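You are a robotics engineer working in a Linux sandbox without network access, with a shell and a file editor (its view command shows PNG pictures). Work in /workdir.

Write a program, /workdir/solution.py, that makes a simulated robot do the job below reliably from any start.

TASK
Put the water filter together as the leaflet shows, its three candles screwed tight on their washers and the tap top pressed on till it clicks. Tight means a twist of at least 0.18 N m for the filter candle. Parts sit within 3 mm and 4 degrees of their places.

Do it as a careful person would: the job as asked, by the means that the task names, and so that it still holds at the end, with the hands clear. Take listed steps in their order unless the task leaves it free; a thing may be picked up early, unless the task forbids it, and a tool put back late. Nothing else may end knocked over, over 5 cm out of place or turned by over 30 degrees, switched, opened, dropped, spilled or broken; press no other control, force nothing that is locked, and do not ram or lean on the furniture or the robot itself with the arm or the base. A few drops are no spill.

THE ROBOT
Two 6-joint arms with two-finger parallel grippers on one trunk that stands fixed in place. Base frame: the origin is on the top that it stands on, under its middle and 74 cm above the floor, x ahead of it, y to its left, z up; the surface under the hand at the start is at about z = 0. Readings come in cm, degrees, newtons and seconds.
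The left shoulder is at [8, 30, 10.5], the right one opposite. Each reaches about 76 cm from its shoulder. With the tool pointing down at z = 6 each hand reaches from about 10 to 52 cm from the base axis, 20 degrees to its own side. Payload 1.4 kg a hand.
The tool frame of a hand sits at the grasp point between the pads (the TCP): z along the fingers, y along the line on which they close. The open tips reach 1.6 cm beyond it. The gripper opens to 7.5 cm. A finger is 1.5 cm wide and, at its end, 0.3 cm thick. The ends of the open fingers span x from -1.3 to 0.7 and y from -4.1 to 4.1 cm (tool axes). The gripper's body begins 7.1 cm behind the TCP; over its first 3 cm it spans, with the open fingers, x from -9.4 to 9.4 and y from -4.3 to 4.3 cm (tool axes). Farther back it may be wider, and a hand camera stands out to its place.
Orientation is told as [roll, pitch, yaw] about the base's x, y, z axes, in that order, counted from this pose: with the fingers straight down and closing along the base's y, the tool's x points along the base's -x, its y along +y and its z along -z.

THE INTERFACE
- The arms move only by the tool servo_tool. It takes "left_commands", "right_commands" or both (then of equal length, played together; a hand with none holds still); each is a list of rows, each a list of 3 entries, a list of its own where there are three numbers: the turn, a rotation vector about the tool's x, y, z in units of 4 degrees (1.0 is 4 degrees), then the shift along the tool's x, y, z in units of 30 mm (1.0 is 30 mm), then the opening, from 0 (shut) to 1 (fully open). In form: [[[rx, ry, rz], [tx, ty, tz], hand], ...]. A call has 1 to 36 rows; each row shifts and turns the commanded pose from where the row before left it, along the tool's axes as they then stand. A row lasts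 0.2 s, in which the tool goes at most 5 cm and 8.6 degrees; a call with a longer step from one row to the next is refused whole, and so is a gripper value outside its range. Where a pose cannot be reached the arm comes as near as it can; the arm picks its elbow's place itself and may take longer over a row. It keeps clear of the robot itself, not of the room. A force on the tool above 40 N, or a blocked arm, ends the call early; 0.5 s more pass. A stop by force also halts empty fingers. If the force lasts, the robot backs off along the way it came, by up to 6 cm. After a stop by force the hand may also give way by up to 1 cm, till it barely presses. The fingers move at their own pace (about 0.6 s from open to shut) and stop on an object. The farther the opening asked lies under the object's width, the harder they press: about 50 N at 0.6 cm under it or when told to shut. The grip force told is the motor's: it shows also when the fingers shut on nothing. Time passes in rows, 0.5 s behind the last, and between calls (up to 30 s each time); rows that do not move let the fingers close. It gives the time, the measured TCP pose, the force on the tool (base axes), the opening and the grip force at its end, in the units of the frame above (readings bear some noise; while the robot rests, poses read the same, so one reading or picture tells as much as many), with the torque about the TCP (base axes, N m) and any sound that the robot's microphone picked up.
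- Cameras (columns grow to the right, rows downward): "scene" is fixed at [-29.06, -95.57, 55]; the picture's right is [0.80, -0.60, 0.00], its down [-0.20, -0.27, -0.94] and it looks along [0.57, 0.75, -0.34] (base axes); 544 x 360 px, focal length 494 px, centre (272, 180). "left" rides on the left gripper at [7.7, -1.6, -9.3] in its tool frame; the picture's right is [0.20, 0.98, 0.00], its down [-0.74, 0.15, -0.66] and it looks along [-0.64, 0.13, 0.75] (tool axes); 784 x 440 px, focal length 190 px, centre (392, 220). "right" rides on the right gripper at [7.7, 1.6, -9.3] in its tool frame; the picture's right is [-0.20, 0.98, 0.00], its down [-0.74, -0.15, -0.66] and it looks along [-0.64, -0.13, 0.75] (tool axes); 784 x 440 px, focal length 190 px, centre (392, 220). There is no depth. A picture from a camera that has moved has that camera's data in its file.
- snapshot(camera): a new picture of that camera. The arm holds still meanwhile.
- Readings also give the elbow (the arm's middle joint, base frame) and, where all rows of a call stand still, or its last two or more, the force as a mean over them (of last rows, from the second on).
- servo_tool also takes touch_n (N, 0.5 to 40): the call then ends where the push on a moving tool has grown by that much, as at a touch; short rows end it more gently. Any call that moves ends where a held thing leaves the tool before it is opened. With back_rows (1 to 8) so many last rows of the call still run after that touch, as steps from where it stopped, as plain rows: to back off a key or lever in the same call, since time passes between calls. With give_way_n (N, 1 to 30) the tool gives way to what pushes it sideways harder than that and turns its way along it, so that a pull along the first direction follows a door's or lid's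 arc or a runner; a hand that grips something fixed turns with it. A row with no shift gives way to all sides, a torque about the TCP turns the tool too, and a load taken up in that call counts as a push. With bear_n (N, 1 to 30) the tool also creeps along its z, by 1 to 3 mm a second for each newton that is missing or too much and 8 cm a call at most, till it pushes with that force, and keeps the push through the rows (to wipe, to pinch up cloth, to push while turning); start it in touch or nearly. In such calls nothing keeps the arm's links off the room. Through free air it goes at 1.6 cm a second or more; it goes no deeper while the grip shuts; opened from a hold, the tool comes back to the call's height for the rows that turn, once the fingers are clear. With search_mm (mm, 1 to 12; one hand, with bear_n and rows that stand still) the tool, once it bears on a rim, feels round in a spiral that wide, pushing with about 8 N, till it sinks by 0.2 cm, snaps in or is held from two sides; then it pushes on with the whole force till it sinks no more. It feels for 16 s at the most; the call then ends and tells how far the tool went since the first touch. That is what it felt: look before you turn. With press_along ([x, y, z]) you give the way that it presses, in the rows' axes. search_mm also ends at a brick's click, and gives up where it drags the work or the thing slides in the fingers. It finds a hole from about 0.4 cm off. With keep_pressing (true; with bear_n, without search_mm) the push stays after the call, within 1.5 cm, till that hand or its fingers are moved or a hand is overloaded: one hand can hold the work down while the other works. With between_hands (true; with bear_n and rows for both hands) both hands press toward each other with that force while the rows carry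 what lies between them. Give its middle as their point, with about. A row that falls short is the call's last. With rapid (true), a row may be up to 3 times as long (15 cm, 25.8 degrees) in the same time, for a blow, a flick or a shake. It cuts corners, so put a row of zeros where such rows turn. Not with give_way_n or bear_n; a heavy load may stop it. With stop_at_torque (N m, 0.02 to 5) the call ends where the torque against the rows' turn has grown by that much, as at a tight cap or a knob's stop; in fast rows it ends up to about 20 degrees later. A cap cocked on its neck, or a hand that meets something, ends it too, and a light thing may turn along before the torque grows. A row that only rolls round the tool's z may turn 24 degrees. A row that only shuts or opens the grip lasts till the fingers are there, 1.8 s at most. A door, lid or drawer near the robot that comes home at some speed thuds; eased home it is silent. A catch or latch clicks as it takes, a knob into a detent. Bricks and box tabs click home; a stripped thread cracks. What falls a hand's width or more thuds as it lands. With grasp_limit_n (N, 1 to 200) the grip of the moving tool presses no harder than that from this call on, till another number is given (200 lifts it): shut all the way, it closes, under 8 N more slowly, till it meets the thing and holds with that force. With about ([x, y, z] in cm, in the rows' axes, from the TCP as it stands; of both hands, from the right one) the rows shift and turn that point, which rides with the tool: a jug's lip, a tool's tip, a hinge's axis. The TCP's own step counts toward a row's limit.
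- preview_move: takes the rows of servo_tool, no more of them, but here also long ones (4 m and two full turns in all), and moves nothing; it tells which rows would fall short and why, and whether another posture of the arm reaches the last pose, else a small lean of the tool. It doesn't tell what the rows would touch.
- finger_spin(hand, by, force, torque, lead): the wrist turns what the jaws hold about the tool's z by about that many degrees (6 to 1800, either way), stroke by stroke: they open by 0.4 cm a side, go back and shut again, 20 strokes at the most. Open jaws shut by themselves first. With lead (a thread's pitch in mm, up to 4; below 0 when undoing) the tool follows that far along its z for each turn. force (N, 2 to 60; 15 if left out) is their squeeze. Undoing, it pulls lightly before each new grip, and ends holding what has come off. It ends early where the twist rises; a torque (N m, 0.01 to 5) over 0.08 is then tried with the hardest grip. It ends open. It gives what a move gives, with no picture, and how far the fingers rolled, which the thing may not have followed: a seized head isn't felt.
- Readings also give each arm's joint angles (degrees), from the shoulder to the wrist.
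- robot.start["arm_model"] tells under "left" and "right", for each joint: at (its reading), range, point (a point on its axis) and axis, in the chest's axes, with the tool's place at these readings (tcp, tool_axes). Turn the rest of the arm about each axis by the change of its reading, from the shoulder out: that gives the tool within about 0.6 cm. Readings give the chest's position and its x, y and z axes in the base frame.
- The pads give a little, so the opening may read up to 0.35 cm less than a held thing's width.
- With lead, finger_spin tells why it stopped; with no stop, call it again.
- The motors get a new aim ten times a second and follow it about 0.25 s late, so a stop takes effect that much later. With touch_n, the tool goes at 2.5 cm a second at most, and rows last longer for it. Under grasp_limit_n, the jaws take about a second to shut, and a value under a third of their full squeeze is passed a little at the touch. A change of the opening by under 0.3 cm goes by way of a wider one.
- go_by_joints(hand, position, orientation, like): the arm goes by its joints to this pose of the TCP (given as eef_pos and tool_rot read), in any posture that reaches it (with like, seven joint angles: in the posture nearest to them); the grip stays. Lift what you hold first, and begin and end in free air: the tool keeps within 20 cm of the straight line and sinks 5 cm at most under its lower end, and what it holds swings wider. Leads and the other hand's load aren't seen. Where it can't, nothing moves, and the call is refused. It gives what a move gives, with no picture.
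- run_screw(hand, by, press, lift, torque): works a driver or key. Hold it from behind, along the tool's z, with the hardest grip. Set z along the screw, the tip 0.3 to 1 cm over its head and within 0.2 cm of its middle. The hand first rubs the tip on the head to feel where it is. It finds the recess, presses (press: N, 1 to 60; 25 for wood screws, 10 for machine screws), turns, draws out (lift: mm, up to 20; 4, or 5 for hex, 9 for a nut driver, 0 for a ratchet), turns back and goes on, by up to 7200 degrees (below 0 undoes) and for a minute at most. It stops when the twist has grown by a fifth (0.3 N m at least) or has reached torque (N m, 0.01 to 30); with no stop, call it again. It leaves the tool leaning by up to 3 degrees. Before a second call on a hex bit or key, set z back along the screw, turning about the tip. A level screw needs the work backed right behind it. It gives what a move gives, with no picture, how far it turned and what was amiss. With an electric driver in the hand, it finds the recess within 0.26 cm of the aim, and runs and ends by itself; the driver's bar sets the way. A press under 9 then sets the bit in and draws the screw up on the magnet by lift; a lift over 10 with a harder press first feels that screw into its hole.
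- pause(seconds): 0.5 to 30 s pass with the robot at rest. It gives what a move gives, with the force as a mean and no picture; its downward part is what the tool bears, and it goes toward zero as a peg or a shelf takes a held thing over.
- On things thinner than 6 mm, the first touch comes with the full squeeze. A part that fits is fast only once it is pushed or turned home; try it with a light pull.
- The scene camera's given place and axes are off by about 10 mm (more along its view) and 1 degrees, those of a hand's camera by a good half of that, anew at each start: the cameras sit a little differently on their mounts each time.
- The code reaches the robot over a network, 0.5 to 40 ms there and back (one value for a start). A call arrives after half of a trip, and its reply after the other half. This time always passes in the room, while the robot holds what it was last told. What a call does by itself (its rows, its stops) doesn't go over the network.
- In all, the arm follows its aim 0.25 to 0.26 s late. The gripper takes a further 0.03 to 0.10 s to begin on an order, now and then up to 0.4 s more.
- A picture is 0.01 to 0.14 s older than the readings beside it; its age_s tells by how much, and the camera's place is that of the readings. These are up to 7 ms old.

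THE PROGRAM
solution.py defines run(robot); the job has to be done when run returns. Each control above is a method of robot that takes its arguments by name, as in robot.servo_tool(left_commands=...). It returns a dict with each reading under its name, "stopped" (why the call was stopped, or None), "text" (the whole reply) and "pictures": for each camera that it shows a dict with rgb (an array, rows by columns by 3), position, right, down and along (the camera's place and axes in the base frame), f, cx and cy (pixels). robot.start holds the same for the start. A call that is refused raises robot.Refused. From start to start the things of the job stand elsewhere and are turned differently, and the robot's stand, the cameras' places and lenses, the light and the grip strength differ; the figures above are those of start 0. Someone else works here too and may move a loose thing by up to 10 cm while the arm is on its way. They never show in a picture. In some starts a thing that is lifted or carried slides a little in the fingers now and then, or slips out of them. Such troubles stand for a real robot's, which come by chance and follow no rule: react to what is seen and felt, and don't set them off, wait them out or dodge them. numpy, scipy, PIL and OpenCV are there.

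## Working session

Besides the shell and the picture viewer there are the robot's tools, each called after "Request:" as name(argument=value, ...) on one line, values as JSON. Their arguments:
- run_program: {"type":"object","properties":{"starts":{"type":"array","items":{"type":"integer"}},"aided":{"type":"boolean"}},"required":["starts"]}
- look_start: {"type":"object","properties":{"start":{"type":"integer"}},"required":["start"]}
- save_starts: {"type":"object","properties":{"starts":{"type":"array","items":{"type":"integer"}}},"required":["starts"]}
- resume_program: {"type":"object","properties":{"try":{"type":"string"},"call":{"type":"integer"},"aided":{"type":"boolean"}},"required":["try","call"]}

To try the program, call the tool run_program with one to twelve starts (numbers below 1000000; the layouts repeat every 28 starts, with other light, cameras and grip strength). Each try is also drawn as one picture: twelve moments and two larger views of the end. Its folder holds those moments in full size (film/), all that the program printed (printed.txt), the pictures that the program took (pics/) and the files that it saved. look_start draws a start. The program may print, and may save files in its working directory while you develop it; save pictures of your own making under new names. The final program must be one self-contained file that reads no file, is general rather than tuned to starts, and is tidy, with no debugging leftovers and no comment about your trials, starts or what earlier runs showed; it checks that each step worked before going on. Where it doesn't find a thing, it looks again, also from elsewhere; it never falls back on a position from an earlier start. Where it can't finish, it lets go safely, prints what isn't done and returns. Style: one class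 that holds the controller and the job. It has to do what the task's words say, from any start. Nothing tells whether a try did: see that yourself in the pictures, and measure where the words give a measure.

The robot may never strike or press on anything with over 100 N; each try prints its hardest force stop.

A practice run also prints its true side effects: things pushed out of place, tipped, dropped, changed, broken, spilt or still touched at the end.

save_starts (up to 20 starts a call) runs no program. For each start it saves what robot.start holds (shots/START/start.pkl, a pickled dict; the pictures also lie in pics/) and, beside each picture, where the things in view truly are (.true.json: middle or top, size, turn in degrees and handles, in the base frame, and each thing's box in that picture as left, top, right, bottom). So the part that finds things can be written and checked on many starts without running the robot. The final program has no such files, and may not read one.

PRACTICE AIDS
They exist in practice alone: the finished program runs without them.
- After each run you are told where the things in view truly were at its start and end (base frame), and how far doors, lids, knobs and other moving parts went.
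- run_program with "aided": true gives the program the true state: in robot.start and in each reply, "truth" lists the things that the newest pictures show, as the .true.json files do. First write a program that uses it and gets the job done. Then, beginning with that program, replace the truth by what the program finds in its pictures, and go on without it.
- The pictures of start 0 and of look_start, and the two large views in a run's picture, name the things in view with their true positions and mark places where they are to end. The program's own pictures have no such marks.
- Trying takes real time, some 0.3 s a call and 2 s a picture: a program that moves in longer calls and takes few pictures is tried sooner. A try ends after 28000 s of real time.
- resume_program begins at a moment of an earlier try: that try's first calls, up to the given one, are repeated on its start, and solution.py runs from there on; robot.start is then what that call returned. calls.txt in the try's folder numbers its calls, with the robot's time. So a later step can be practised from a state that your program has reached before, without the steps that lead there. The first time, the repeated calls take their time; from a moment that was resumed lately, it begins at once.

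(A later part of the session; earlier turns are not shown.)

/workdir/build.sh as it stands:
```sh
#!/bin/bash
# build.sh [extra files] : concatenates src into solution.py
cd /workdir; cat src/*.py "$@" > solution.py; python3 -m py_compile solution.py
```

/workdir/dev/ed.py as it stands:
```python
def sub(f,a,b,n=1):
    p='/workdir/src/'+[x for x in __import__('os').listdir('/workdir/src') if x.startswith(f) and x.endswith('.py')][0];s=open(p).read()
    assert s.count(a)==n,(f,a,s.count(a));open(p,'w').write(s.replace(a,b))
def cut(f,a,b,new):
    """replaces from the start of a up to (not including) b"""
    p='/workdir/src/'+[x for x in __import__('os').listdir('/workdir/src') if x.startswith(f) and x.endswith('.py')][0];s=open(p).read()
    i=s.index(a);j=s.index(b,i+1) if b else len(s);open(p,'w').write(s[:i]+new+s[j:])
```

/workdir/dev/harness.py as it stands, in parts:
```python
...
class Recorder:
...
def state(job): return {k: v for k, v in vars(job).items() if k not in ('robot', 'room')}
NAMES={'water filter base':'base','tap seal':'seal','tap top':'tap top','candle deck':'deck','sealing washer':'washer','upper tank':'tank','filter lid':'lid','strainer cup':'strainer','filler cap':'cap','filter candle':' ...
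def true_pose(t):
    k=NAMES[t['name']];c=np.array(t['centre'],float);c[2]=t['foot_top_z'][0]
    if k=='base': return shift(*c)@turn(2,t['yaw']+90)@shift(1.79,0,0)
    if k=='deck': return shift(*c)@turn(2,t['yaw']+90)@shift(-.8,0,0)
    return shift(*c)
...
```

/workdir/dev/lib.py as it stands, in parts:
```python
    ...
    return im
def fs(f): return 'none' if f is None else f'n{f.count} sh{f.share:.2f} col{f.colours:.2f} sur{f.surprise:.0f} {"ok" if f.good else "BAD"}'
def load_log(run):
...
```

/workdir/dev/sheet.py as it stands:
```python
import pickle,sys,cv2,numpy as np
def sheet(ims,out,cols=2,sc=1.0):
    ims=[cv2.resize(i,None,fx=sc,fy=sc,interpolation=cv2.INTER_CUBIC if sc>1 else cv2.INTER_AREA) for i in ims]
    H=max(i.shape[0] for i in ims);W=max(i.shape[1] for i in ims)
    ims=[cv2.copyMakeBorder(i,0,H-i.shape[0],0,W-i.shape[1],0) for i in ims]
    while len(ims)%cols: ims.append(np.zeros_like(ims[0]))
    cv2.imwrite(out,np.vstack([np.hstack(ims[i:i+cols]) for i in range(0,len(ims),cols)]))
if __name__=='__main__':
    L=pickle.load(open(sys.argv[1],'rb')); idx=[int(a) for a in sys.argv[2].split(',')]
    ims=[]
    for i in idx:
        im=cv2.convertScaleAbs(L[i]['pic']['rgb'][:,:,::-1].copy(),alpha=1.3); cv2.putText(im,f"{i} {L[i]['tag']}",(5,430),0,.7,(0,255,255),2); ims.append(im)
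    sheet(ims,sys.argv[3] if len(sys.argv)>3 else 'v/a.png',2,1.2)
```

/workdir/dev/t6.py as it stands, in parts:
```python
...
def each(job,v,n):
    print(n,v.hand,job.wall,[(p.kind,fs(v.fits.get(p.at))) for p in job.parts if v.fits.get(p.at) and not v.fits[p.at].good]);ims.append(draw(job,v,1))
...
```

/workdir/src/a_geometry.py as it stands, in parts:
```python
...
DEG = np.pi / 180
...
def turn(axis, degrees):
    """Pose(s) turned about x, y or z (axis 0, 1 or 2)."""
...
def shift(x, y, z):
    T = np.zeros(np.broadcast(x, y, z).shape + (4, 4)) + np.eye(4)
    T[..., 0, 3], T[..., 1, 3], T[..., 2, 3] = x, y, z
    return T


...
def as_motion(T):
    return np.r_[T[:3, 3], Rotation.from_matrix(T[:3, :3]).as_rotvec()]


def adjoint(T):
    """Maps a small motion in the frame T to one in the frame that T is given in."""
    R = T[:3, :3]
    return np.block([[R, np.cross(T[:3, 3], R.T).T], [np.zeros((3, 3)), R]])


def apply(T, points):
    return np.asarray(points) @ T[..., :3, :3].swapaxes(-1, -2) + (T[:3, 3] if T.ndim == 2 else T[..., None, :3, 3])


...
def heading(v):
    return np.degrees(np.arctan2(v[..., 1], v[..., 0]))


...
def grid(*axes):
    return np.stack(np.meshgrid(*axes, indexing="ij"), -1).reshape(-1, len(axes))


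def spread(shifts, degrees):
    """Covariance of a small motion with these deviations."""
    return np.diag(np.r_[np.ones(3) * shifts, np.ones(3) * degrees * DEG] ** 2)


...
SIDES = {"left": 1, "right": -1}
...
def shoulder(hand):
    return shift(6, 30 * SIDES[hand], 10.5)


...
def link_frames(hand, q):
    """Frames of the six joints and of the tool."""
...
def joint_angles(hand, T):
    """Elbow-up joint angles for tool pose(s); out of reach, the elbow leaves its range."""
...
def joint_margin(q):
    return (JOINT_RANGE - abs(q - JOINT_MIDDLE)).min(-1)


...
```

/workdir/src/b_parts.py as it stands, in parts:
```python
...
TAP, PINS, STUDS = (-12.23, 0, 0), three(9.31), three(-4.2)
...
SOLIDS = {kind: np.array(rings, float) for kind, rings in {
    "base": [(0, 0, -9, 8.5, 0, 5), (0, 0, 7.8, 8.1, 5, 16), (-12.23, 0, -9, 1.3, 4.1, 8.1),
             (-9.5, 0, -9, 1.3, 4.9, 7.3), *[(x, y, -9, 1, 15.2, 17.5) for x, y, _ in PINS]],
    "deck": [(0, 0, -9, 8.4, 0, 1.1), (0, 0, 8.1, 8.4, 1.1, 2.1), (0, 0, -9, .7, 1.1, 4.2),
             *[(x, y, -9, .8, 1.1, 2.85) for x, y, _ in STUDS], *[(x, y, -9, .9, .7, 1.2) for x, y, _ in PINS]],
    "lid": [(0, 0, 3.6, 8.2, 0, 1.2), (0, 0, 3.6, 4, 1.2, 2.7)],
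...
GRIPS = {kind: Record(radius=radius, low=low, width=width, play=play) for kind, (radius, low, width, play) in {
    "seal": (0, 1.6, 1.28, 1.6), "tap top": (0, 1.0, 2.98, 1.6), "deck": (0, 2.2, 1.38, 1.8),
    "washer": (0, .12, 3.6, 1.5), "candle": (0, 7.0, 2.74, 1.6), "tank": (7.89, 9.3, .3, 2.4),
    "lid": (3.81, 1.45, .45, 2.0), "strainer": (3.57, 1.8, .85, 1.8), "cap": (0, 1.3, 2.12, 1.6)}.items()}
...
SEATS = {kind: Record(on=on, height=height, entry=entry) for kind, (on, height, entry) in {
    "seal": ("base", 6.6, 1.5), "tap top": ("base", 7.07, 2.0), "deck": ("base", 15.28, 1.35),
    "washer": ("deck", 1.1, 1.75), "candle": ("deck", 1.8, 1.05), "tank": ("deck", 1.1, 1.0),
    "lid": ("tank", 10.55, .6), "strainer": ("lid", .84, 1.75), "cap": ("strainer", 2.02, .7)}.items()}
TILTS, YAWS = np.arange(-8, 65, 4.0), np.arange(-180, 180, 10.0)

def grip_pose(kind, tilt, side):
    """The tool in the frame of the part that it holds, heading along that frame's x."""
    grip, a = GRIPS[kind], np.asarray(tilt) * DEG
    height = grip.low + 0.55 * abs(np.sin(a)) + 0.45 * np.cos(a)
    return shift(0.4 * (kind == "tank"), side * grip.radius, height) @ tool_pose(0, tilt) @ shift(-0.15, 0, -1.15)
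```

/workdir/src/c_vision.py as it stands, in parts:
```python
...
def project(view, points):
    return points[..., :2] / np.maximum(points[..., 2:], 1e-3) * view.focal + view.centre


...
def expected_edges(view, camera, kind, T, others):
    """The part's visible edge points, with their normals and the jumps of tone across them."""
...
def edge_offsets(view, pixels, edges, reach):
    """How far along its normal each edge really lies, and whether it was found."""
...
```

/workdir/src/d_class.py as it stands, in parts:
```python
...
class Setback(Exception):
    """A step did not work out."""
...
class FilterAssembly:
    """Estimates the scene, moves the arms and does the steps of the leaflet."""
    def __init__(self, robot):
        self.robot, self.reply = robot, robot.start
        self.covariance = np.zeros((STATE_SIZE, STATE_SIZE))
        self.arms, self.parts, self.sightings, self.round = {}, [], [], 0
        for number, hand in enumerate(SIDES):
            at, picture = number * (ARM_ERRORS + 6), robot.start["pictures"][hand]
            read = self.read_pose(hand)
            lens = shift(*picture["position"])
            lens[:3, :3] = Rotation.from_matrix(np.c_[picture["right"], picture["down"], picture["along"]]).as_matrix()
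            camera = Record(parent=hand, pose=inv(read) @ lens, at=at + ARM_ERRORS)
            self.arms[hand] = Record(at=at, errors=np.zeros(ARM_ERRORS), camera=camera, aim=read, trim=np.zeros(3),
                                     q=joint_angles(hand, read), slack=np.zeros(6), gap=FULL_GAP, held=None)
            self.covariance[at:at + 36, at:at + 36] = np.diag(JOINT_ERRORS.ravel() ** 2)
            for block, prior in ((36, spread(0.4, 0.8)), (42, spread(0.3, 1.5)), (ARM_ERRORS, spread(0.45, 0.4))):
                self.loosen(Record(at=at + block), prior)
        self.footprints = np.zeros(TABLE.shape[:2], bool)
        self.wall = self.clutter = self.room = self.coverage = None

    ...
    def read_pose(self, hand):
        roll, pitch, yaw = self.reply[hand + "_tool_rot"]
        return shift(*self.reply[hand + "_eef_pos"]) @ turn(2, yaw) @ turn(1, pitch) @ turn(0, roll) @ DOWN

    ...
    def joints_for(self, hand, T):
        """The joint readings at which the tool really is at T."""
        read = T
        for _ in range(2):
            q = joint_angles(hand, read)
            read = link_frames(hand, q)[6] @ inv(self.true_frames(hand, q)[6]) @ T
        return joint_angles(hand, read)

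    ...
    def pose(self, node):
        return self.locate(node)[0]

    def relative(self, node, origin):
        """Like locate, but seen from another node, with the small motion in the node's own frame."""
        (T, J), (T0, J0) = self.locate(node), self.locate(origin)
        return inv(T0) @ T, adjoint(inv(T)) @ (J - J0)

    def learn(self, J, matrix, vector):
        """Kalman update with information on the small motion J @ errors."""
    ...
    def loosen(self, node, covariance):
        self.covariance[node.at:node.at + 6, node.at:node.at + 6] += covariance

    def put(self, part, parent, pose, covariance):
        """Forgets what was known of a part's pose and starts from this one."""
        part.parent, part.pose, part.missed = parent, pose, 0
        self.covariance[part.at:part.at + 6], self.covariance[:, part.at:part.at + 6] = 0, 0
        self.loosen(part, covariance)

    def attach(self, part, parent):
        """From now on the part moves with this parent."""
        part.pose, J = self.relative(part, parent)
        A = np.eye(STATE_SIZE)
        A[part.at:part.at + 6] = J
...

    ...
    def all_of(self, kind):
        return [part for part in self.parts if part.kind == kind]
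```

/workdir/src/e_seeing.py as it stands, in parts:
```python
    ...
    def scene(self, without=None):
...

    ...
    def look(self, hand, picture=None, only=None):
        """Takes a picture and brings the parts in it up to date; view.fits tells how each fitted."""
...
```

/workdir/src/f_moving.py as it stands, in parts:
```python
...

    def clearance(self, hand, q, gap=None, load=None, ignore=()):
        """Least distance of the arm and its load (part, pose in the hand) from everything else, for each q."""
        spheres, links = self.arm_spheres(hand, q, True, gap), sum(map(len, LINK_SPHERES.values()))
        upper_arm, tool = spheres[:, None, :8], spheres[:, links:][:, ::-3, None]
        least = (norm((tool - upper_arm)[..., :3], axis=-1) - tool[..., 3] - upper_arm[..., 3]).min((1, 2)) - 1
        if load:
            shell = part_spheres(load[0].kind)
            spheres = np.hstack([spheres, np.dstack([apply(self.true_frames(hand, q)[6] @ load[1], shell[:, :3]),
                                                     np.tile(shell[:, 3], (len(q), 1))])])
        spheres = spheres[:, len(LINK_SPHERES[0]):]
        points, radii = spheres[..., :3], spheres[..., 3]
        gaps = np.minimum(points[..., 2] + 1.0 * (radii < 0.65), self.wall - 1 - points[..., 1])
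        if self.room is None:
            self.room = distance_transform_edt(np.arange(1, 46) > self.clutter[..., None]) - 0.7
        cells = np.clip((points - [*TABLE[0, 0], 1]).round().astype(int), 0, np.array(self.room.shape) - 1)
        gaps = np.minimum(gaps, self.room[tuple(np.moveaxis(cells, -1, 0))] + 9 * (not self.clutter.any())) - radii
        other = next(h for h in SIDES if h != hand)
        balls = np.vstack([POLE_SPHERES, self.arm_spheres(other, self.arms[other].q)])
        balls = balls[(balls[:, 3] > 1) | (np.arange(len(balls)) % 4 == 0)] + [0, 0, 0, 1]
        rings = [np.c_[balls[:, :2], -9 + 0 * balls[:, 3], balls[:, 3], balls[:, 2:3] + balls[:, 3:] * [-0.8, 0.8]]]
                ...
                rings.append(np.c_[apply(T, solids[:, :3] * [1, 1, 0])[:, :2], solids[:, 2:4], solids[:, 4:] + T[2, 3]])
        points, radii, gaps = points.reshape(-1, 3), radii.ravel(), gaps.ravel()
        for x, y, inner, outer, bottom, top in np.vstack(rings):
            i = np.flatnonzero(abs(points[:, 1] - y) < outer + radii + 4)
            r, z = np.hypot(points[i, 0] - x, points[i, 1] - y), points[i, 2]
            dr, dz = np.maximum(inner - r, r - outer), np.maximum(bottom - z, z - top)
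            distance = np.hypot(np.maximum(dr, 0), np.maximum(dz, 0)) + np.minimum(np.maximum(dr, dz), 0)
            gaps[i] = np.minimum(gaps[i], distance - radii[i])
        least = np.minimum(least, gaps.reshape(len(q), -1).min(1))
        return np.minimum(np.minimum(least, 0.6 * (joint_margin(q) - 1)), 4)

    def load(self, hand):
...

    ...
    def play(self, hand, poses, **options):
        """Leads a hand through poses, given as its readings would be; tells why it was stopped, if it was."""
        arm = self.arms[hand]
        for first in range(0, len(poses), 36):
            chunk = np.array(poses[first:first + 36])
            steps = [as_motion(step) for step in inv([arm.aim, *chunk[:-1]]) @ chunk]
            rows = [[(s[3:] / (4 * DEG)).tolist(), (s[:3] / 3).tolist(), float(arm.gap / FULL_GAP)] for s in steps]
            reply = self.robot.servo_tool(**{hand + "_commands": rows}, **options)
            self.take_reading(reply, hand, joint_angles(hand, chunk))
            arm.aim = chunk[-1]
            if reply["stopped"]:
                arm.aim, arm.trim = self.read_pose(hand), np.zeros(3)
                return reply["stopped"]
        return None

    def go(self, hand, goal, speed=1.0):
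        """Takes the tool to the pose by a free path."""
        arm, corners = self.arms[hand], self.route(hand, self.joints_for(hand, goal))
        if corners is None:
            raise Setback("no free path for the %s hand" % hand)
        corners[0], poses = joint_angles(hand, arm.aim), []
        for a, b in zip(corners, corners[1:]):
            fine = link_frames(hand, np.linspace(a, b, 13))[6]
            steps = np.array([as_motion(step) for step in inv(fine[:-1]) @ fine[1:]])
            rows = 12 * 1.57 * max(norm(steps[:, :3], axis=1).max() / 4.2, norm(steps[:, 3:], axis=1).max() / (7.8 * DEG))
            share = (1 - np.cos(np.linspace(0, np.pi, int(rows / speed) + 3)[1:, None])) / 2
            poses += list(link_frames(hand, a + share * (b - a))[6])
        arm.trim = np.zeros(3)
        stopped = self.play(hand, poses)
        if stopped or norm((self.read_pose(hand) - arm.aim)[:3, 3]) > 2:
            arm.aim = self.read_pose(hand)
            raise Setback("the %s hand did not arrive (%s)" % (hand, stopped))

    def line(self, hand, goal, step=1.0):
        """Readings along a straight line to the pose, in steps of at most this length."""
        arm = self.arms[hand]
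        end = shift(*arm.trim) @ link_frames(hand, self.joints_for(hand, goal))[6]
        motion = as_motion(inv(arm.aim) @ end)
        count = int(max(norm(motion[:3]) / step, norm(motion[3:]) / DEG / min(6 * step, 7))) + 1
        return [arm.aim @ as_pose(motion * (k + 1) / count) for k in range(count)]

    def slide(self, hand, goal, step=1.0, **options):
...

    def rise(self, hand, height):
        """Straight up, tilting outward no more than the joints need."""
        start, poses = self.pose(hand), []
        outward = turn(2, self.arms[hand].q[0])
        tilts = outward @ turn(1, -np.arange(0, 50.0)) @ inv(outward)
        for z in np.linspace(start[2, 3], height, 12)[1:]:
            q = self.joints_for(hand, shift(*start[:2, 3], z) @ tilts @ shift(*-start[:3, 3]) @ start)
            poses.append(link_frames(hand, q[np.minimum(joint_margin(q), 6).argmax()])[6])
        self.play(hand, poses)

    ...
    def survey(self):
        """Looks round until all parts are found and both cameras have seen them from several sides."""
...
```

```bash
cd /workdir/dev && python3 - <<'E'
from ed import *
sub('d_',"trim=np.zeros(3)","trim=np.zeros(6)")
sub('f_',"arm.aim, arm.trim = self.read_pose(hand), np.zeros(3)","arm.aim = self.read_pose(hand)")
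sub('f_',"        arm.trim = np.zeros(3)\n","        arm.trim = np.zeros(6)\n")
sub('f_',"end = shift(*arm.trim) @ link_frames(hand, self.joints_for(hand, goal))[6]","end = link_frames(hand, self.joints_for(hand, goal) + arm.trim)[6]")
sub('f_','''def clearance(self, hand, q, gap=None, load=None, ignore=()):
        """Least distance of the arm and its load (part, pose in the hand) from everything else, for each q."""
''','''def clearance(self, hand, q, gap=None, load=None, ignore=(), fine=0.0):
        """Least distance of the arm and its load (part, pose in the hand) from everything else, for each q.

        In fine work the fingers and the load may come that much nearer than the rest of the arm.
        """
''')
sub('f_','''        least = np.minimum(least, gaps.reshape(len(q), -1).min(1))''','''        least = np.minimum(least, (gaps + fine * (radii < 0.65)).reshape(len(q), -1).min(1))''')
sub('f_',"points[..., 2] + 1.0 * (radii < 0.65)","points[..., 2] + 0.7 * (radii < 0.65)")
sub('f_','''    def rise(self, hand, height):''','''    def settle(self, hand, goal, step=1.0):
        """Slides to the pose through free air, and notes by how much the joints trail their aim."""
        arm = self.arms[hand]
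        stopped = self.slide(hand, goal, step)
        if stopped:
            raise Setback("the %s hand was stopped (%s)" % (hand, stopped))
        arm.trim += 0.35 * np.clip(joint_angles(hand, arm.aim) - arm.q - arm.trim, -1.5, 1.5)

    def set_gap(self, hand, gap, **options):
        self.arms[hand].gap = gap
        self.play(hand, [self.arms[hand].aim], **options)

    def rise(self, hand, height):''')
E
cat > ../src/g_planning.py <<'E'

    # ------------------------------------------------------------ choosing grips

    def ease(self, hand, part, T, rises, with_load=True):
        """For each side, tilt and yaw: how freely the hand can hold the part at T, and come and go."""
        grip = GRIPS[part.kind]
        sides, tilts, yaws = grid([1, -1], TILTS, YAWS).T
        grips = grip_pose(part.kind, tilts, sides)
        tools = shift(*T[:3, 3]) @ turn(2, yaws) @ grips
        ease = np.where((sides > 0) | (grip.radius > 0), 4.0, -1)
        for up in rises:
            i = np.flatnonzero(ease > 0)
            q = self.joints_for(hand, shift(0, 0, up) @ tools[i])
            ease[i] = np.minimum(ease[i], 0.6 * (joint_margin(q) - 1))
            if (ease[i] > 0).any():
                i, q = i[ease[i] > 0], q[ease[i] > 0]
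                free = self.clearance(hand, q, grip.width + grip.play, ignore=[part], fine=1.4)
                ease[i] = np.minimum(ease[i], free)
        away = (yaws - heading(T[:2, 3] - shoulder(hand)[:2, 3]) + 180) % 360 - 180
        return (np.minimum(ease, 2.5) - abs(away) / 150 - abs(tilts - 12) / 100).reshape(2, len(TILTS), len(YAWS))

    def seat_rises(self, part):
        """Heights over its seat at which a part must be held."""
        return [0.3, 10 if part.kind == "tank" else SEATS[part.kind].entry + 1.2]

    def best_grip(self, hand, part, picks, places, turned=None):
        """The easiest way to take a part and to set it down, given the ease of each."""
        both = np.minimum(picks[..., None], places[:, :, None]) + 0.2 * (picks[..., None] + places[:, :, None])
        if turned is not None:
            both[:, :, abs((YAWS - YAWS[:, None] - turned + 60) % 120 - 60) > 5] = -9
        side, tilt, pick, place = np.unravel_index(both.argmax(), both.shape)
        return Record(hand=hand, ease=both.max() / 1.4, grip=grip_pose(part.kind, TILTS[tilt], 1 - 2 * side),
                      tilt=TILTS[tilt], pick_yaw=YAWS[pick], place_yaw=YAWS[place])
E
cat > t9.py <<'E'
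from lib import *
def load_job(path):
    job=FilterAssembly.__new__(FilterAssembly);vars(job).update(pickle.load(open(path,'rb')));job.room=None;return job
ORDER=['seal','tap top','deck']+['washer']*3+['candle']*3+['tank','lid','strainer','cap']
for run in sys.argv[1:]:
    job=load_job(f'runs/{run}/state.pkl');print(run)
    for h in SIDES: job.arms[h].q=np.array([SIDES[h]*30,-50,100,60,0,0.])
    n={}
    for kind in ORDER:
        k=n[kind]=n.get(kind,-1)+1;part=job.all_of(kind)[k];seat=SEATS[kind];on=job.all_of(seat.on)[0]
        at=TAP if kind in('seal','tap top') else STUDS[k] if kind in('washer','candle') else (0,0,0)
        M=shift(*at[:2],seat.height);T=job.pose(on)@M;t0=time.time();out=[]
        for h in SIDES:
            a=job.ease(h,part,job.pose(part),[0,4]);b=job.ease(h,part,T,job.seat_rises(part))
            g=job.best_grip(h,part,a,b,heading(T[:2,0])-heading(job.pose(part)[:2,0]) if kind=='deck' else None)
            out.append(f'{h[0]} {g.ease:5.1f} (pick {a.max():4.1f} place {b.max():4.1f}) t{g.tilt:3.0f} y{g.pick_yaw:4.0f} {g.place_yaw:4.0f}')
        print(f'{kind:9}',job.pose(part)[:2,3].round(),' | '.join(out),round(time.time()-t0,1))
        part.parent,part.pose=on,M
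E
cd ..; python3 dev/t9.py 009_start0 009_start1 009_start17
```

```text
009_start0
seal      [15. 21.] l   1.2 (pick  2.1 place  1.6) t -8 y-110 -130 | r   1.6 (pick  2.0 place  1.6) t 44 y  70   60 0.2
tap top   [20. -4.] l   2.0 (pick  2.5 place  2.0) t 40 y -60  -20 | r   1.9 (pick  2.4 place  2.0) t 40 y  90   20 0.2
deck      [34. 37.] l   2.2 (pick  2.5 place  2.3) t 24 y -20  -20 | r  -1.1 (pick -1.0 place  2.2) t 12 y  60   60 0.1
washer    [11.  6.] l   1.8 (pick  2.2 place  1.8) t 20 y -80  -40 | r   1.7 (pick  2.2 place  1.7) t 28 y 120   50 0.2
washer    [15. -2.] l   1.7 (pick  2.1 place  1.7) t 28 y -70  -40 | r   1.5 (pick  2.1 place  1.6) t 32 y 160   40 0.2
washer    [ 31. -11.] l   1.6 (pick  2.2 place  1.6) t 32 y -60  -40 | r   1.6 (pick  2.1 place  1.6) t 40 y  40   50 0.1
candle    [26. 20.] l   2.3 (pick  2.5 place  2.3) t 32 y -30  -40 | r   2.1 (pick  2.3 place  2.2) t 40 y  50   50 0.1
candle    [21.  9.] l   2.2 (pick  2.5 place  2.2) t 40 y -60  -40 | r   2.2 (pick  2.5 place  2.2) t 44 y  70   40 0.2
candle    [ 12. -11.] l   2.3 (pick  2.5 place  2.3) t 36 y -80  -30 | r   1.8 (pick  2.5 place  1.8) t 56 y  40   20 0.1
tank      [59. 31.] l   2.0 (pick  2.3 place  2.0) t 56 y   0  -40 | r -49.9 (pick -58.5 place  1.9) t 64 y  80   40 0.1
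lid       [ 30. -25.] l   2.1 (pick  2.2 place  2.1) t 44 y -70  -40 | r   0.7 (pick  2.5 place  2.1) t 52 y  10   40 0.2
strainer  [ 47. -12.] l   1.6 (pick  1.8 place  2.0) t 48 y -10  -40 | r   0.0 (pick  2.5 place  1.9) t 56 y  20   40 0.2
cap       [ 46. -24.] l   0.5 (pick  0.3 place  2.1) t 52 y -50  -40 | r  -0.3 (pick  2.5 place  2.0) t 56 y  10   40 0.1
009_start1
seal      [21. 51.] l   1.7 (pick  2.5 place  1.6) t 36 y  50   20 | r  -1.0 (pick -1.0 place -1.0) t 12 y  80   70 0.2
tap top   [18. 32.] l   1.2 (pick  2.2 place  2.1) t -8 y  80  140 | r  -1.0 (pick  0.5 place -1.0) t 12 y  80   70 0.1
deck      [32. 70.] l   2.2 (pick  2.4 place  2.4) t 24 y  40   40 | r  -1.0 (pick -1.0 place -1.0) t 12 y  70   70 0.1
washer    [18. 22.] l   1.7 (pick  1.8 place  1.8) t 24 y  10   20 | r  -1.0 (pick  1.9 place -1.0) t 12 y  80   70 0.1
washer    [19. 38.] l   1.4 (pick  1.8 place  1.4) t 36 y  70   40 | r  -1.0 (pick -1.0 place -1.0) t 12 y  80   60 0.1
washer    [37. 56.] l   1.6 (pick  2.2 place  1.6) t 24 y   0   40 | r  -1.0 (pick -1.0 place -1.0) t 12 y  70   60 0.1
candle    [26. 23.] l   2.3 (pick  2.5 place  2.3) t 32 y -20   20 | r  -1.0 (pick  2.3 place -1.0) t 12 y  70   70 0.1
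candle    [ 9. 61.] l   2.2 (pick  2.5 place  2.3) t 36 y  90   10 | r  -1.0 (pick -1.0 place -1.0) t 12 y  90   60 0.1
candle    [ 6. 45.] l   2.1 (pick  2.5 place  2.3) t 36 y 120   20 | r  -1.0 (pick -1.0 place -1.0) t 12 y  90   60 0.1
tank      [61. 60.] l   2.1 (pick  2.1 place  2.1) t 52 y  30   20 | r -128.7 (pick -138.2 place -69.5) t 64 y  30   40 0.1
lid       [22. 10.] l   2.2 (pick  2.5 place  2.2) t 40 y -50   20 | r -66.1 (pick  2.5 place -76.7) t 64 y  70   80 0.2
strainer  [41. 19.] l   2.0 (pick  2.5 place  2.0) t 44 y -10   20 | r -67.9 (pick  2.2 place -78.9) t 64 y  50   80 0.1
cap       [43.  8.] l   2.0 (pick  2.5 place  2.1) t 44 y -30   20 | r  -1.0 (pick  2.4 place -1.0) t 12 y  50   60 0.1
009_start17
seal      [19. 30.] l   1.3 (pick  1.9 place  1.7) t 28 y  90    0 | r  -1.0 (pick  1.3 place  1.4) t 12 y  80   70 0.2
tap top   [40.  4.] l   2.1 (pick  2.5 place  2.1) t 36 y -40    0 | r  -1.0 (pick  2.5 place  1.9) t 12 y  40   70 0.2
deck      [33. 64.] l   2.2 (pick  2.5 place  2.4) t 20 y  20   30 | r  -1.1 (pick -1.0 place -1.0) t 12 y  60   70 0.1
washer    [33. 20.] l   1.5 (pick  1.9 place  1.8) t 36 y  70   10 | r  -1.0 (pick  1.9 place -1.0) t 12 y  60   70 0.1
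washer    [33. 13.] l   1.6 (pick  2.2 place  1.6) t 20 y -30  -30 | r  -1.0 (pick  2.2 place -1.0) t 12 y  60   60 0.1
washer    [15. 25.] l  -0.3 (pick  0.7 place  1.7) t 40 y -30  -40 | r  -1.0 (pick  0.2 place -1.0) t 12 y  80   60 0.1
candle    [33. 49.] l   1.9 (pick  1.9 place  2.3) t 56 y   0   10 | r  -1.0 (pick -1.0 place -1.0) t 12 y  70   70 0.1
candle    [13. 50.] l   2.3 (pick  2.5 place  2.3) t 32 y  70    0 | r  -1.0 (pick -1.0 place -1.0) t 12 y  80   60 0.1
candle    [16. 40.] l   1.8 (pick  2.3 place  2.3) t 32 y  80   10 | r  -1.0 (pick -1.0 place -1.0) t 12 y  80   60 0.1
tank      [64. 52.] l   2.1 (pick  2.1 place  2.1) t 48 y  30   10 | r -114.6 (pick -123.8 place -57.3) t 64 y  80   90 0.1
lid       [20.  7.] l   2.2 (pick  2.5 place  2.2) t 40 y -60   10 | r -55.7 (pick  2.5 place -64.5) t 64 y  70   50 0.2
strainer  [44. 17.] l   2.0 (pick  2.5 place  2.0) t 44 y -20   10 | r -57.5 (pick  2.3 place -66.7) t 64 y  50   50 0.1
cap       [49.  3.] l   2.2 (pick  2.4 place  2.2) t 44 y -30   10 | r  -1.0 (pick  2.4 place -1.0) t 12 y  40   60 0.1
```

```bash
cd /workdir && python3 - <<'E'
import pickle
L=pickle.load(open('runs/009_start0/log.pkl','rb'))
for n,kw,r in L[:4]:
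    print(n,[k for k in r], len(r.get('truth',[])))
for t in L[0][2]['truth'][:5]: print(t)
print(L[3][2]['text'][:1500])
E
```

```text
start ['stopped', 'text', 'time_s', 'left_eef_pos', 'left_tool_rot', 'left_contact_force', 'left_torque', 'left_finger_gap', 'left_grip_force', 'left_joint angles', 'left_elbow', 'right_eef_pos', 'right_tool_rot', 'right_contact_force', 'right_torque', 'right_finger_gap', 'right_grip_force', 'right_joint angles', 'right_elbow', 'chest position', 'chest axes', 'truth', 'pictures', 'arm_model'] 16
servo_tool ['stopped', 'text', 'time_s', 'left_eef_pos', 'left_tool_rot', 'left_contact_force', 'left_torque', 'left_finger_gap', 'left_grip_force', 'left_joint angles', 'left_elbow', 'right_eef_pos', 'right_tool_rot', 'right_contact_force', 'right_torque', 'right_finger_gap', 'right_grip_force', 'right_joint angles', 'right_elbow', "left joints allow a turn about the tool's z of", 'chest position', 'chest axes', 'truth', 'pictures'] 16
snapshot ['stopped', 'text', 'taken', 'truth', 'pictures'] 16
servo_tool ['stopped', 'text', 'time_s', 'left_eef_pos', 'left_tool_rot', 'left_contact_force', 'left_torque', 'left_finger_gap', 'left_grip_force', 'left_joint angles', 'left_elbow', 'right_eef_pos', 'right_tool_rot', 'right_contact_force', 'right_torque', 'right_finger_gap', 'right_grip_force', 'right_joint angles', 'right_elbow', "right joints allow a turn about the tool's z of", 'chest position', 'chest axes', 'truth', 'pictures'] 16
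{'name': 'water filter base', 'centre': [39.7, 5.0, 8.8], 'size': [18.1, 23.6, 17.5], 'yaw': -90.0, 'tilt': 0, 'foot_top_z': [0.0, 17.5]}
{'name': 'tap seal', 'centre': [14.9, 20.3, 1.3], 'size': [1.3, 1.3, 2.5], 'yaw': -97.0, 'tilt': 0, 'foot_top_z': [0.0, 2.5]}
{'name': 'candle deck', 'centre': [33.4, 37.1, 2.1], 'size': [17.8, 18.6, 4.2], 'yaw': 26.0, 'tilt': 0, 'foot_top_z': [0.0, 4.2]}
{'name': 'sealing washer', 'centre': [31.2, -11.0, 0.4], 'size': [3.7, 3.5, 0.8], 'yaw': 179.0, 'tilt': 0, 'foot_top_z': [0.0, 0.8]}
{'name': 'sealing washer', 'centre': [11.5, 5.6, 0.4], 'size': [3.7, 3.5, 0.8], 'yaw': 3.0, 'tilt': 0, 'foot_top_z': [0.0, 0.8]}
time_s: 7.1
left_eef_pos: [39.74, 29.72, 23.74]
left_tool_rot: [-0.4, -21.4, 0.0]
left_contact_force: [1.2, 0.8, 0.0]
left_torque: [-0.01, 0.04, 0.02]
left_finger_gap: 7.49
left_grip_force: 0.0
left_joint angles: [0.3, 9.8, 0.0, 67.6, 81.2, 89.7, 0.3]
left_elbow: [12.65, 29.76, 36.42]
right_eef_pos: [39.83, -29.69, 23.74]
right_tool_rot: [0.2, -21.1, -0.1]
right_contact_force: [-1.7, -0.2, -1.1]
right_torque: [-0.01, 0.01, 0.0]
right_finger_gap: 7.49
right_grip_force: 0.1
right_joint angles: [0.5, 10.3, 0.0, 67.0, 81.6, 90.0, 0.5]
right_elbow: [12.64, -30.13, 36.39]
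right joints allow a turn about the tool's z of: [120.0, -120.0]
chest position: [-0.02, 0.01, 10.5]
chest axes: [[1.0, 0.0, 0.0], [0.0, 1.0, 0.0], [0.0, 0.0, 1.0]]
```

```bash
cd /workdir && cat > src/h_handling.py <<'E'

    # ------------------------------------------------------------ taking and placing

    def confirm(self, hand, *parts):
        """Looks, and insists that these parts are where they are thought to be."""
        view = self.look(hand)
        self.note("look", hand, view, parts)
        for part in parts:
            fit = view.fits[part.at]
            if fit and not fit.good and (fit.colours < 0.6 or fit.share < 0.4):
                part.missed += 2
                raise Setback("the %s is not where it was" % part.kind)
        return view

    def pick(self, plan, part):
        hand, arm, grip = plan.hand, self.arms[plan.hand], GRIPS[part.kind]

        def tool(up):
            return shift(*self.pose(part)[:3, 3] + [0, 0, up]) @ turn(2, plan.pick_yaw) @ plan.grip
        arm.gap = grip.width + grip.play
        self.go(hand, tool(5))
        self.confirm(hand, part)
        for up in (SOLIDS[part.kind][:, 5].max() - grip.low + 0.6, 0):
            self.settle(hand, tool(up))
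            self.confirm(hand, part)
        for _ in range(3):
            if norm((self.pose(hand) - tool(0))[:3, 3]) > 0.13:
                self.settle(hand, tool(0))
        self.set_gap(hand, 0, grasp_limit_n=200)
        self.note("shut", hand, part)
        if abs(self.reply[hand + "_finger_gap"] - grip.width + 0.15) > 0.45:
            raise Setback("the fingers missed the %s" % part.kind)
        self.attach(part, hand)
        arm.held, plan.offset = part, heading(self.pose(part)[:2, 0]) - plan.pick_yaw
        self.centre_in_fingers(part, plan)
        self.settle(hand, shift(0, 0, 4) @ self.pose(hand))
        self.confirm(hand, part)

    def centre_in_fingers(self, part, plan):
        """Closing fingers draw a part to their middle and shake it a little."""
        pinch = inv(part.pose) @ shift(0.15, 0, 1.15)
        self.loosen(part, adjoint(pinch) @ spread([0.05, 0.3, 0.05], [2, 1.2, 2]) @ adjoint(pinch).T)
        point = apply(turn(2, -plan.offset) @ plan.grip, (0.15, 0, 1.15))
        across = part.pose[1, :3]
        row, off = np.r_[across, np.cross(point, across)], apply(part.pose, point)[1]
        self.learn(self.relative(part, part.parent)[1], np.outer(row, row) / 0.04 ** 2, -row * off / 0.04 ** 2)

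    def seat_pose(self, seat, up=0.0):
        return self.pose(seat.on) @ shift(0, 0, up) @ seat.pose

    def off_seat(self, part, seat):
        """The small motion that leads from the seat to the part."""
        return as_motion(inv(self.seat_pose(seat)) @ self.pose(part))

    def hover(self, plan, part, seat):
        """Brings the held part over its seat, and in line with it."""
        hand, entry = plan.hand, SEATS[part.kind].entry
        yaw = plan.place_yaw + plan.offset - heading(self.pose(seat.on)[:2, 0])
        seat.pose = shift(*seat.pose[:3, 3]) @ turn(2, 120 * round(yaw / 120) if part.kind == "deck" else yaw)
        top = self.seat_rises(part)[-1] + 0.6
        self.go(hand, self.seat_pose(seat, top) @ inv(part.pose))
        self.confirm(hand, part, seat.on)
        for up in (entry + 1.0, entry + 0.4):
            self.settle(hand, self.seat_pose(seat, up) @ inv(part.pose))
            self.confirm(hand, part, seat.on)
        for _ in range(4):
            self.note("hover", hand, part, seat)
            if norm(self.off_seat(part, seat)[:2]) < 0.08:
                break
            self.settle(hand, self.seat_pose(seat, entry + 0.4) @ inv(part.pose))

    def lower(self, plan, part, seat, to):
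        stopped = self.slide(plan.hand, self.seat_pose(seat, to) @ inv(part.pose), 0.3)
        self.note("lower", plan.hand, part, seat, stopped)

    def release(self, plan, part, seat):
        hand, arm, grip = plan.hand, self.arms[plan.hand], GRIPS[part.kind]
        self.slide(hand, self.pose(hand))
        self.set_gap(hand, grip.width + grip.play)
        arm.held = None
        self.put(part, seat.on, seat.pose, spread(0.15, [2, 2, 1]))
        self.settle(hand, self.pose(hand) @ shift(0, 0, -3.5))
        self.look(hand)

    def seat_for(self, kind, number=0):
        at = TAP if kind in ("seal", "tap top") else STUDS[number] if kind in ("washer", "candle") else (0, 0)
        return Record(on=self.all_of(SEATS[kind].on)[0], pose=shift(*at[:2], SEATS[kind].height))

    def plan_for(self, part, seat):
        T, U = self.pose(part), self.seat_pose(seat)
        turned = heading(U[:2, 0]) - heading(T[:2, 0]) if part.kind == "deck" else None
        plans = [self.best_grip(hand, part, self.ease(hand, part, T, [0, 5]),
                                self.ease(hand, part, U, self.seat_rises(part)), turned) for hand in SIDES]
        return max(plans, key=lambda plan: plan.ease + 0.3 * (plan.hand == "left"))

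    def park(self, hand):
        """Folds an arm away, where it leaves the table to the other."""
        self.go(hand, link_frames(hand, np.array([20 * SIDES[hand], -55, 100, 70, 0, 0.0]))[6])
E
cd dev; python3 - <<'E'
from ed import *
sub('b_',"np.arange(-8, 65, 4.0)","np.arange(0, 65, 4.0)")
sub('g_',"np.minimum(ease, 2.5) - abs(away) / 150 - abs(tilts - 12) / 100","np.minimum(ease, 2.0) - abs(away) / 150 - abs(tilts - 12) / 80")
E
cd ..; cat >> dev/harness.py <<'E'
def truth_of(job,part):
    ts=[t for t in job.robot.log[-1][2].get('truth',[]) if NAMES.get(t['name'])==part.kind]
    return min(ts,key=lambda t:norm(true_pose(t)[:3,3]-job.pose(part)[:3,3]),default=None)
def fs(f): return 'none' if f is None else f'n{f.count} sh{f.share:.2f} col{f.colours:.2f} sur{f.surprise:.0f} {"ok" if f.good else "BAD"}'
def draw(job,view,sc=2):
    im=cv2.resize(cv2.convertScaleAbs(view.rgb[:,:,::-1]*(1-.3*(view.free[...,None]==0)),alpha=1.3),None,fx=sc,fy=sc,interpolation=cv2.INTER_CUBIC)
    C=job.pose(job.arms[view.hand].camera)
    for p in job.parts:
        e=expected_edges(view,C,p.kind,job.pose(p),job.scene(p))
        if e is None: continue
        u=project(view,apply(inv(C)@job.pose(p),e.points));off,ok=edge_offsets(view,u,e,2)
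        for a,o,g in zip(u,off,ok): cv2.circle(im,tuple(int(b) for b in ((a+.5)*sc-.5).round()),1,(0,255,0) if g and abs(o)<.8 else (0,255,255) if g else (0,0,255),-1)
    return im
LOG=[]
def say(*a):
    open('notes.txt','a').write(' '.join(str(x) for x in a)+'\n')
def sounds(job):
    return [l for l in job.reply['text'].split('\n') if 'sound' in l or 'click' in l or 'thud' in l or 'crack' in l]
class Dev(FilterAssembly):
    pictures=True
    def note(s,what,*a):
        n=s.robot.n
        if what=='look':
            hand,view,parts=a
            say(n,'look',hand,[(p.kind,fs(view.fits.get(p.at))) for p in parts])
            if s.pictures: cv2.imwrite(f'o{n:04d}.jpg',draw(s,view))
        elif what=='shut':
            hand,part=a;say(n,'shut',s.reply[hand+'_finger_gap'],s.reply[hand+'_grip_force'],s.reply[hand+'_contact_force'],truth_of(s,part))
        elif what in('hover','lower'):
            hand,part,seat=a[:3];e=s.off_seat(part,seat);t,b=truth_of(s,part),truth_of(s,seat.on)
            M,J=s.relative(part,seat.on);sg=np.sqrt(np.diag(J@s.covariance@J.T))
            tr=(inv(true_pose(b)@seat.pose)@true_pose(t))[:3,3] if t and b else None
            say(n,what,part.kind,'est',e[:3],(e[3:]/DEG).round(1),'sig',sg[:3],'true',tr,t and t['tilt'],b and b['tilt'],'F',s.reply[hand+'_contact_force'],'T',s.reply[hand+'_torque'],sounds(s),*a[3:])
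        elif what!='try': say(n,what,*a)
    def checkpoint(s,name,**more):
        pickle.dump((state(s),s.robot.n,more),open(f'ck_{name}.pkl','wb'));say('checkpoint',name,'call',s.robot.n);print('checkpoint',name,'call',s.robot.n)
def resume(robot,run,name):
    st,n,more=pickle.load(open(f'/workdir/runs/{run}/ck_{name}.pkl','rb'))
    job=Dev.__new__(Dev);vars(job).update(st);job.room=None;job.robot=Recorder(robot,n);return job,Record(**more)
def guarded(f):
    def run(robot):
        box=[]
        try: f(robot,box)
        except Exception: traceback.print_exc(limit=-3)
        if box: pickle.dump(box[0].robot.log,open('log.pkl','wb'));box[0].checkpoint('end')
    return run
E
cat > dev/x5.py <<'E'
@guarded
def run(robot,box):
    job=Dev(Recorder(robot));box.append(job)
    job.survey();job.park('right');job.checkpoint('survey')
    for kind in ('seal','tap top'):
        part=job.all_of(kind)[0];seat=job.seat_for(kind);plan=job.plan_for(part,seat);say(kind,plan.hand,plan.ease,plan.tilt,plan.pick_yaw,plan.place_yaw)
        job.pick(plan,part);job.hover(plan,part,seat);job.checkpoint('hover_'+kind[:3],plan=plan,part=part,seat=seat)
        if kind=='tap top': break
        for to in (1.0,.5,0,-.3): job.lower(plan,part,seat,to)
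        job.release(plan,part,seat);job.confirm(plan.hand,part);say(truth_of(job,part))
E
./build.sh dev/harness.py dev/x5.py
```

```text
(no output)
```

Request:
run_program(starts=[0], aided=true)

```text
start 0: the program ran to its end; ended at 77 s after 60 calls; force stops 0; side effects: wf button is still touched; picture: runs/010_start0/film.png
truly, at the start (base frame, cm): water filter base middle [39.7, 5.0, 8.8], turned -90.0 degrees; tap seal middle [14.9, 20.3, 1.3], turned -97.0 degrees; candle deck middle [33.4, 37.1, 2.1], turned 26.0 degrees; sealing washer middle [31.2, -11.0, 0.4], turned 179.0 degrees; sealing washer middle [11.5, 5.6, 0.4], turned 3.0 degrees; sealing washer middle [15.1, -2.4, 0.4], turned -176.0 degrees; upper tank middle [58.7, 30.9, 5.6], turned -97.0 degrees; filter lid middle [30.5, -25.5, 1.4], turned -90.0 degrees; strainer cup middle [47.4, -11.7, 1.4], turned 20.0 degrees; filler cap middle [46.6, -24.1, 1.5], turned -148.0 degrees; filter candle middle [26.1, 19.4, 4.2], turned -81.0 degrees; filter candle middle [21.0, 8.3, 4.2], turned -37.0 degrees; filter candle middle [12.6, -11.6, 4.2], turned 104.0 degrees; idli mould middle [46.5, -42.3, 2.1], turned -110.0 degrees; idli mould middle [30.0, -43.3, 2.1], turned -55.0 degrees; water filter leaflet middle [66.9, -19.4, 13.3], turned -89.0 degrees
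truly, at the end (base frame, cm): water filter base middle [39.7, 5.0, 8.8], turned -90.0 degrees; tap seal middle [29.3, 5.0, 8.1], turned 73.0 degrees; candle deck middle [33.4, 37.1, 2.1], turned 26.0 degrees; sealing washer middle [31.2, -11.0, 0.4], turned 179.0 degrees; upper tank middle [58.7, 30.9, 5.6], turned -97.0 degrees; filter lid middle [30.5, -25.5, 1.4], turned -90.0 degrees; strainer cup middle [47.4, -11.7, 1.4], turned 20.0 degrees; filler cap middle [46.6, -24.1, 1.5], turned -148.0 degrees; tap top middle [29.3, 5.0, 11.1], turned -167.0 degrees; filter candle middle [26.1, 19.4, 4.2], turned -81.0 degrees; filter candle middle [21.0, 8.3, 4.2], turned -37.0 degrees; filter candle middle [12.6, -11.6, 4.2], turned 104.0 degrees; idli mould middle [30.0, -43.3, 2.1], turned -55.0 degrees; idli mould middle [27.9, -59.0, 2.1], turned -90.0 degrees; idli mould middle [46.5, -42.3, 2.1], turned -110.0 degrees; water filter leaflet middle [66.9, -19.4, 13.3], turned -89.0 degrees
checkpoint survey call 17
checkpoint hover_sea call 34
checkpoint hover_tap call 60
checkpoint end call 60
```

```bash
cd /workdir && cat runs/010_start0/notes.txt | cut -c1-260; cat dev/sheet.py; ls runs/010_start0
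```

```text
checkpoint survey call 17
seal left 1.0162293277509016 0.0 30.0 -160.0
19 look left [('seal', 'n16 sh1.00 col0.98 sur1 ok')]
21 look left [('seal', 'n28 sh1.00 col0.91 sur1 ok')]
23 look left [('seal', 'n28 sh1.00 col0.92 sur1 ok')]
24 shut 1.18 49.8 [-0.7, 0.0, 0.8] {'name': 'tap seal', 'centre': [14.9, 20.3, 1.3], 'size': [1.3, 1.3, 2.5], 'yaw': -97.0, 'tilt': 1, 'foot_top_z': [0.0, 2.5]}
26 look left [('seal', 'n8 sh1.00 col0.94 sur0 ok')]
29 look left [('seal', 'none'), ('base', 'n155 sh0.74 col1.00 sur1 ok')]
31 look left [('seal', 'n8 sh0.88 col0.63 sur0 BAD'), ('base', 'n154 sh0.78 col1.00 sur1 ok')]
33 look left [('seal', 'n8 sh1.00 col0.69 sur0 BAD'), ('base', 'n152 sh0.76 col0.97 sur1 ok')]
33 hover seal est [0.1  0.04 2.17] [0.1 0.1 0. ] sig [0.05 0.05 0.06] true [0.06 0.01 2.1 ] 0 0 F [2.1, -1.2, 0.9] T [0.0, -0.02, 0.02] []
34 hover seal est [ 0.06 -0.02  2.02] [ 0.  -0.   0.1] sig [0.06 0.06 0.07] true [0.06 0.01 2.  ] 0 0 F [-0.8, -0.2, 0.7] T [0.0, 0.0, -0.03] []
checkpoint hover_sea call 34
35 lower seal est [-0.   -0.03  0.96] [-0.2  0.1  0. ] sig [0.07 0.07 0.07] true [0.06 0.01 0.9 ] 0 0 F [0.2, -0.6, -0.2] T [0.0, 0.01, 0.01] [] None
36 lower seal est [-0.06  0.02  0.54] [0.  0.2 0.1] sig [0.08 0.08 0.08] true [-0.04 -0.01  0.5 ] 0 0 F [0.2, 0.5, 0.9] T [0.04, -0.04, 0.0] [] None
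37 lower seal est [-0.06 -0.01  0.2 ] [0.  0.2 0.1] sig [0.08 0.08 0.08] true [-0.04 -0.01  0.2 ] 0 0 F [-0.2, 1.0, 2.9] T [0.03, 0.03, -0.01] [] None
38 lower seal est [-0.08 -0.04  0.19] [0.1 0.2 0.1] sig [0.08 0.08 0.08] true [-0.04 -0.01  0.2 ] 0 0 F [-0.2, -0.6, 4.3] T [0.01, 0.08, 0.01] [] None
43 look left [('seal', 'n18 sh0.94 col0.85 sur0 ok')]
{'name': 'tap seal', 'centre': [29.3, 5.0, 8.1], 'size': [1.3, 1.3, 2.5], 'yaw': 73.0, 'tilt': 0, 'foot_top_z': [6.8, 9.3]}
tap top left 1.5564229285286866 44.0 -70.0 -40.0
45 look left [('tap top', 'n45 sh1.00 col0.92 sur1 ok')]
47 look left [('tap top', 'n45 sh1.00 col0.91 sur0 ok')]
49 look left [('tap top', 'n24 sh1.00 col0.90 sur3 ok')]
51 shut 2.89 50.2 [-0.1, 0.4, 0.5] {'name': 'tap top', 'centre': [20.7, -4.2, 1.6], 'size': [3.1, 3.1, 3.2], 'yaw': 163.0, 'tilt': 0, 'foot_top_z': [0.0, 3.2]}
53 look left [('tap top', 'n32 sh0.88 col0.89 sur1 ok')]
55 look left [('tap top', 'n35 sh0.94 col0.96 sur1 ok'), ('base', 'n188 sh0.77 col0.93 sur2 ok')]
57 look left [('tap top', 'n36 sh0.94 col0.94 sur0 ok'), ('base', 'n183 sh0.80 col0.94 sur3 ok')]
59 look left [('tap top', 'n36 sh0.94 col0.93 sur0 ok'), ('base', 'n184 sh0.76 col0.92 sur2 ok')]
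59 hover tap top est [0.07 0.04 2.45] [ 0.2 -0.2  0.2] sig [0.04 0.06 0.03] true [0.17 0.02 2.53] 0 0 F [0.5, 0.1, -0.5] T [-0.01, 0.04, 0.03] []
60 hover tap top est [0.   0.05 2.36] [ 0.3 -0.2  0.4] sig [0.05 0.07 0.04] true [ 0.03 -0.02  2.43] 0 0 F [0.4, 0.3, -0.3] T [-0.02, 0.0, -0.01] []
checkpoint hover_tap call 60
checkpoint end call 60
import pickle,sys,cv2,numpy as np
def sheet(ims,out,cols=2,sc=1.0):
    ims=[cv2.resize(i,None,fx=sc,fy=sc,interpolation=cv2.INTER_CUBIC if sc>1 else cv2.INTER_AREA) for i in ims]
    H=max(i.shape[0] for i in ims);W=max(i.shape[1] for i in ims)
    ims=[cv2.copyMakeBorder(i,0,H-i.shape[0],0,W-i.shape[1],0) for i in ims]
    while len(ims)%cols: ims.append(np.zeros_like(ims[0]))
    cv2.imwrite(out,np.vstack([np.hstack(ims[i:i+cols]) for i in range(0,len(ims),cols)]))
if __name__=='__main__':
    L=pickle.load(open(sys.argv[1],'rb')); idx=[int(a) for a in sys.argv[2].split(',')]
    ims=[]
    for i in idx:
        im=cv2.convertScaleAbs(L[i]['pic']['rgb'][:,:,::-1].copy(),alpha=1.3); cv2.putText(im,f"{i} {L[i]['tag']}",(5,430),0,.7,(0,255,255),2); ims.append(im)
    sheet(ims,sys.argv[3] if len(sys.argv)>3 else 'v/a.png',2,1.2)
calls.txt
ck_end.pkl
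ck_hover_sea.pkl
ck_hover_tap.pkl
ck_survey.pkl
film
film.png
log.pkl
notes.txt
o0019.jpg
o0021.jpg
o0023.jpg
o0026.jpg
o0029.jpg
o0031.jpg
o0033.jpg
o0043.jpg
o0045.jpg
o0047.jpg
o0049.jpg
o0053.jpg
o0055.jpg
o0057.jpg
o0059.jpg
pics
printed.txt
solution.py
```

```bash
cd /workdir && cat > dev/ov.py <<'E'
import sys,cv2
from sheet import sheet
run=sys.argv[1];box=[int(a) for a in sys.argv[3].split(',')] if len(sys.argv)>3 else [380,100,1180,640]
ims=[]
for n in sys.argv[2].split(','):
    im=cv2.imread(f'runs/{run}/o{int(n):04d}.jpg')[box[1]:box[3],box[0]:box[2]].copy();cv2.putText(im,n,(5,25),0,.8,(0,255,255),2);ims.append(im)
sheet(ims,'v/a.png',2,1)
E
python3 dev/ov.py 010_start0 23,33,43,59
```

```text
(no output)
```

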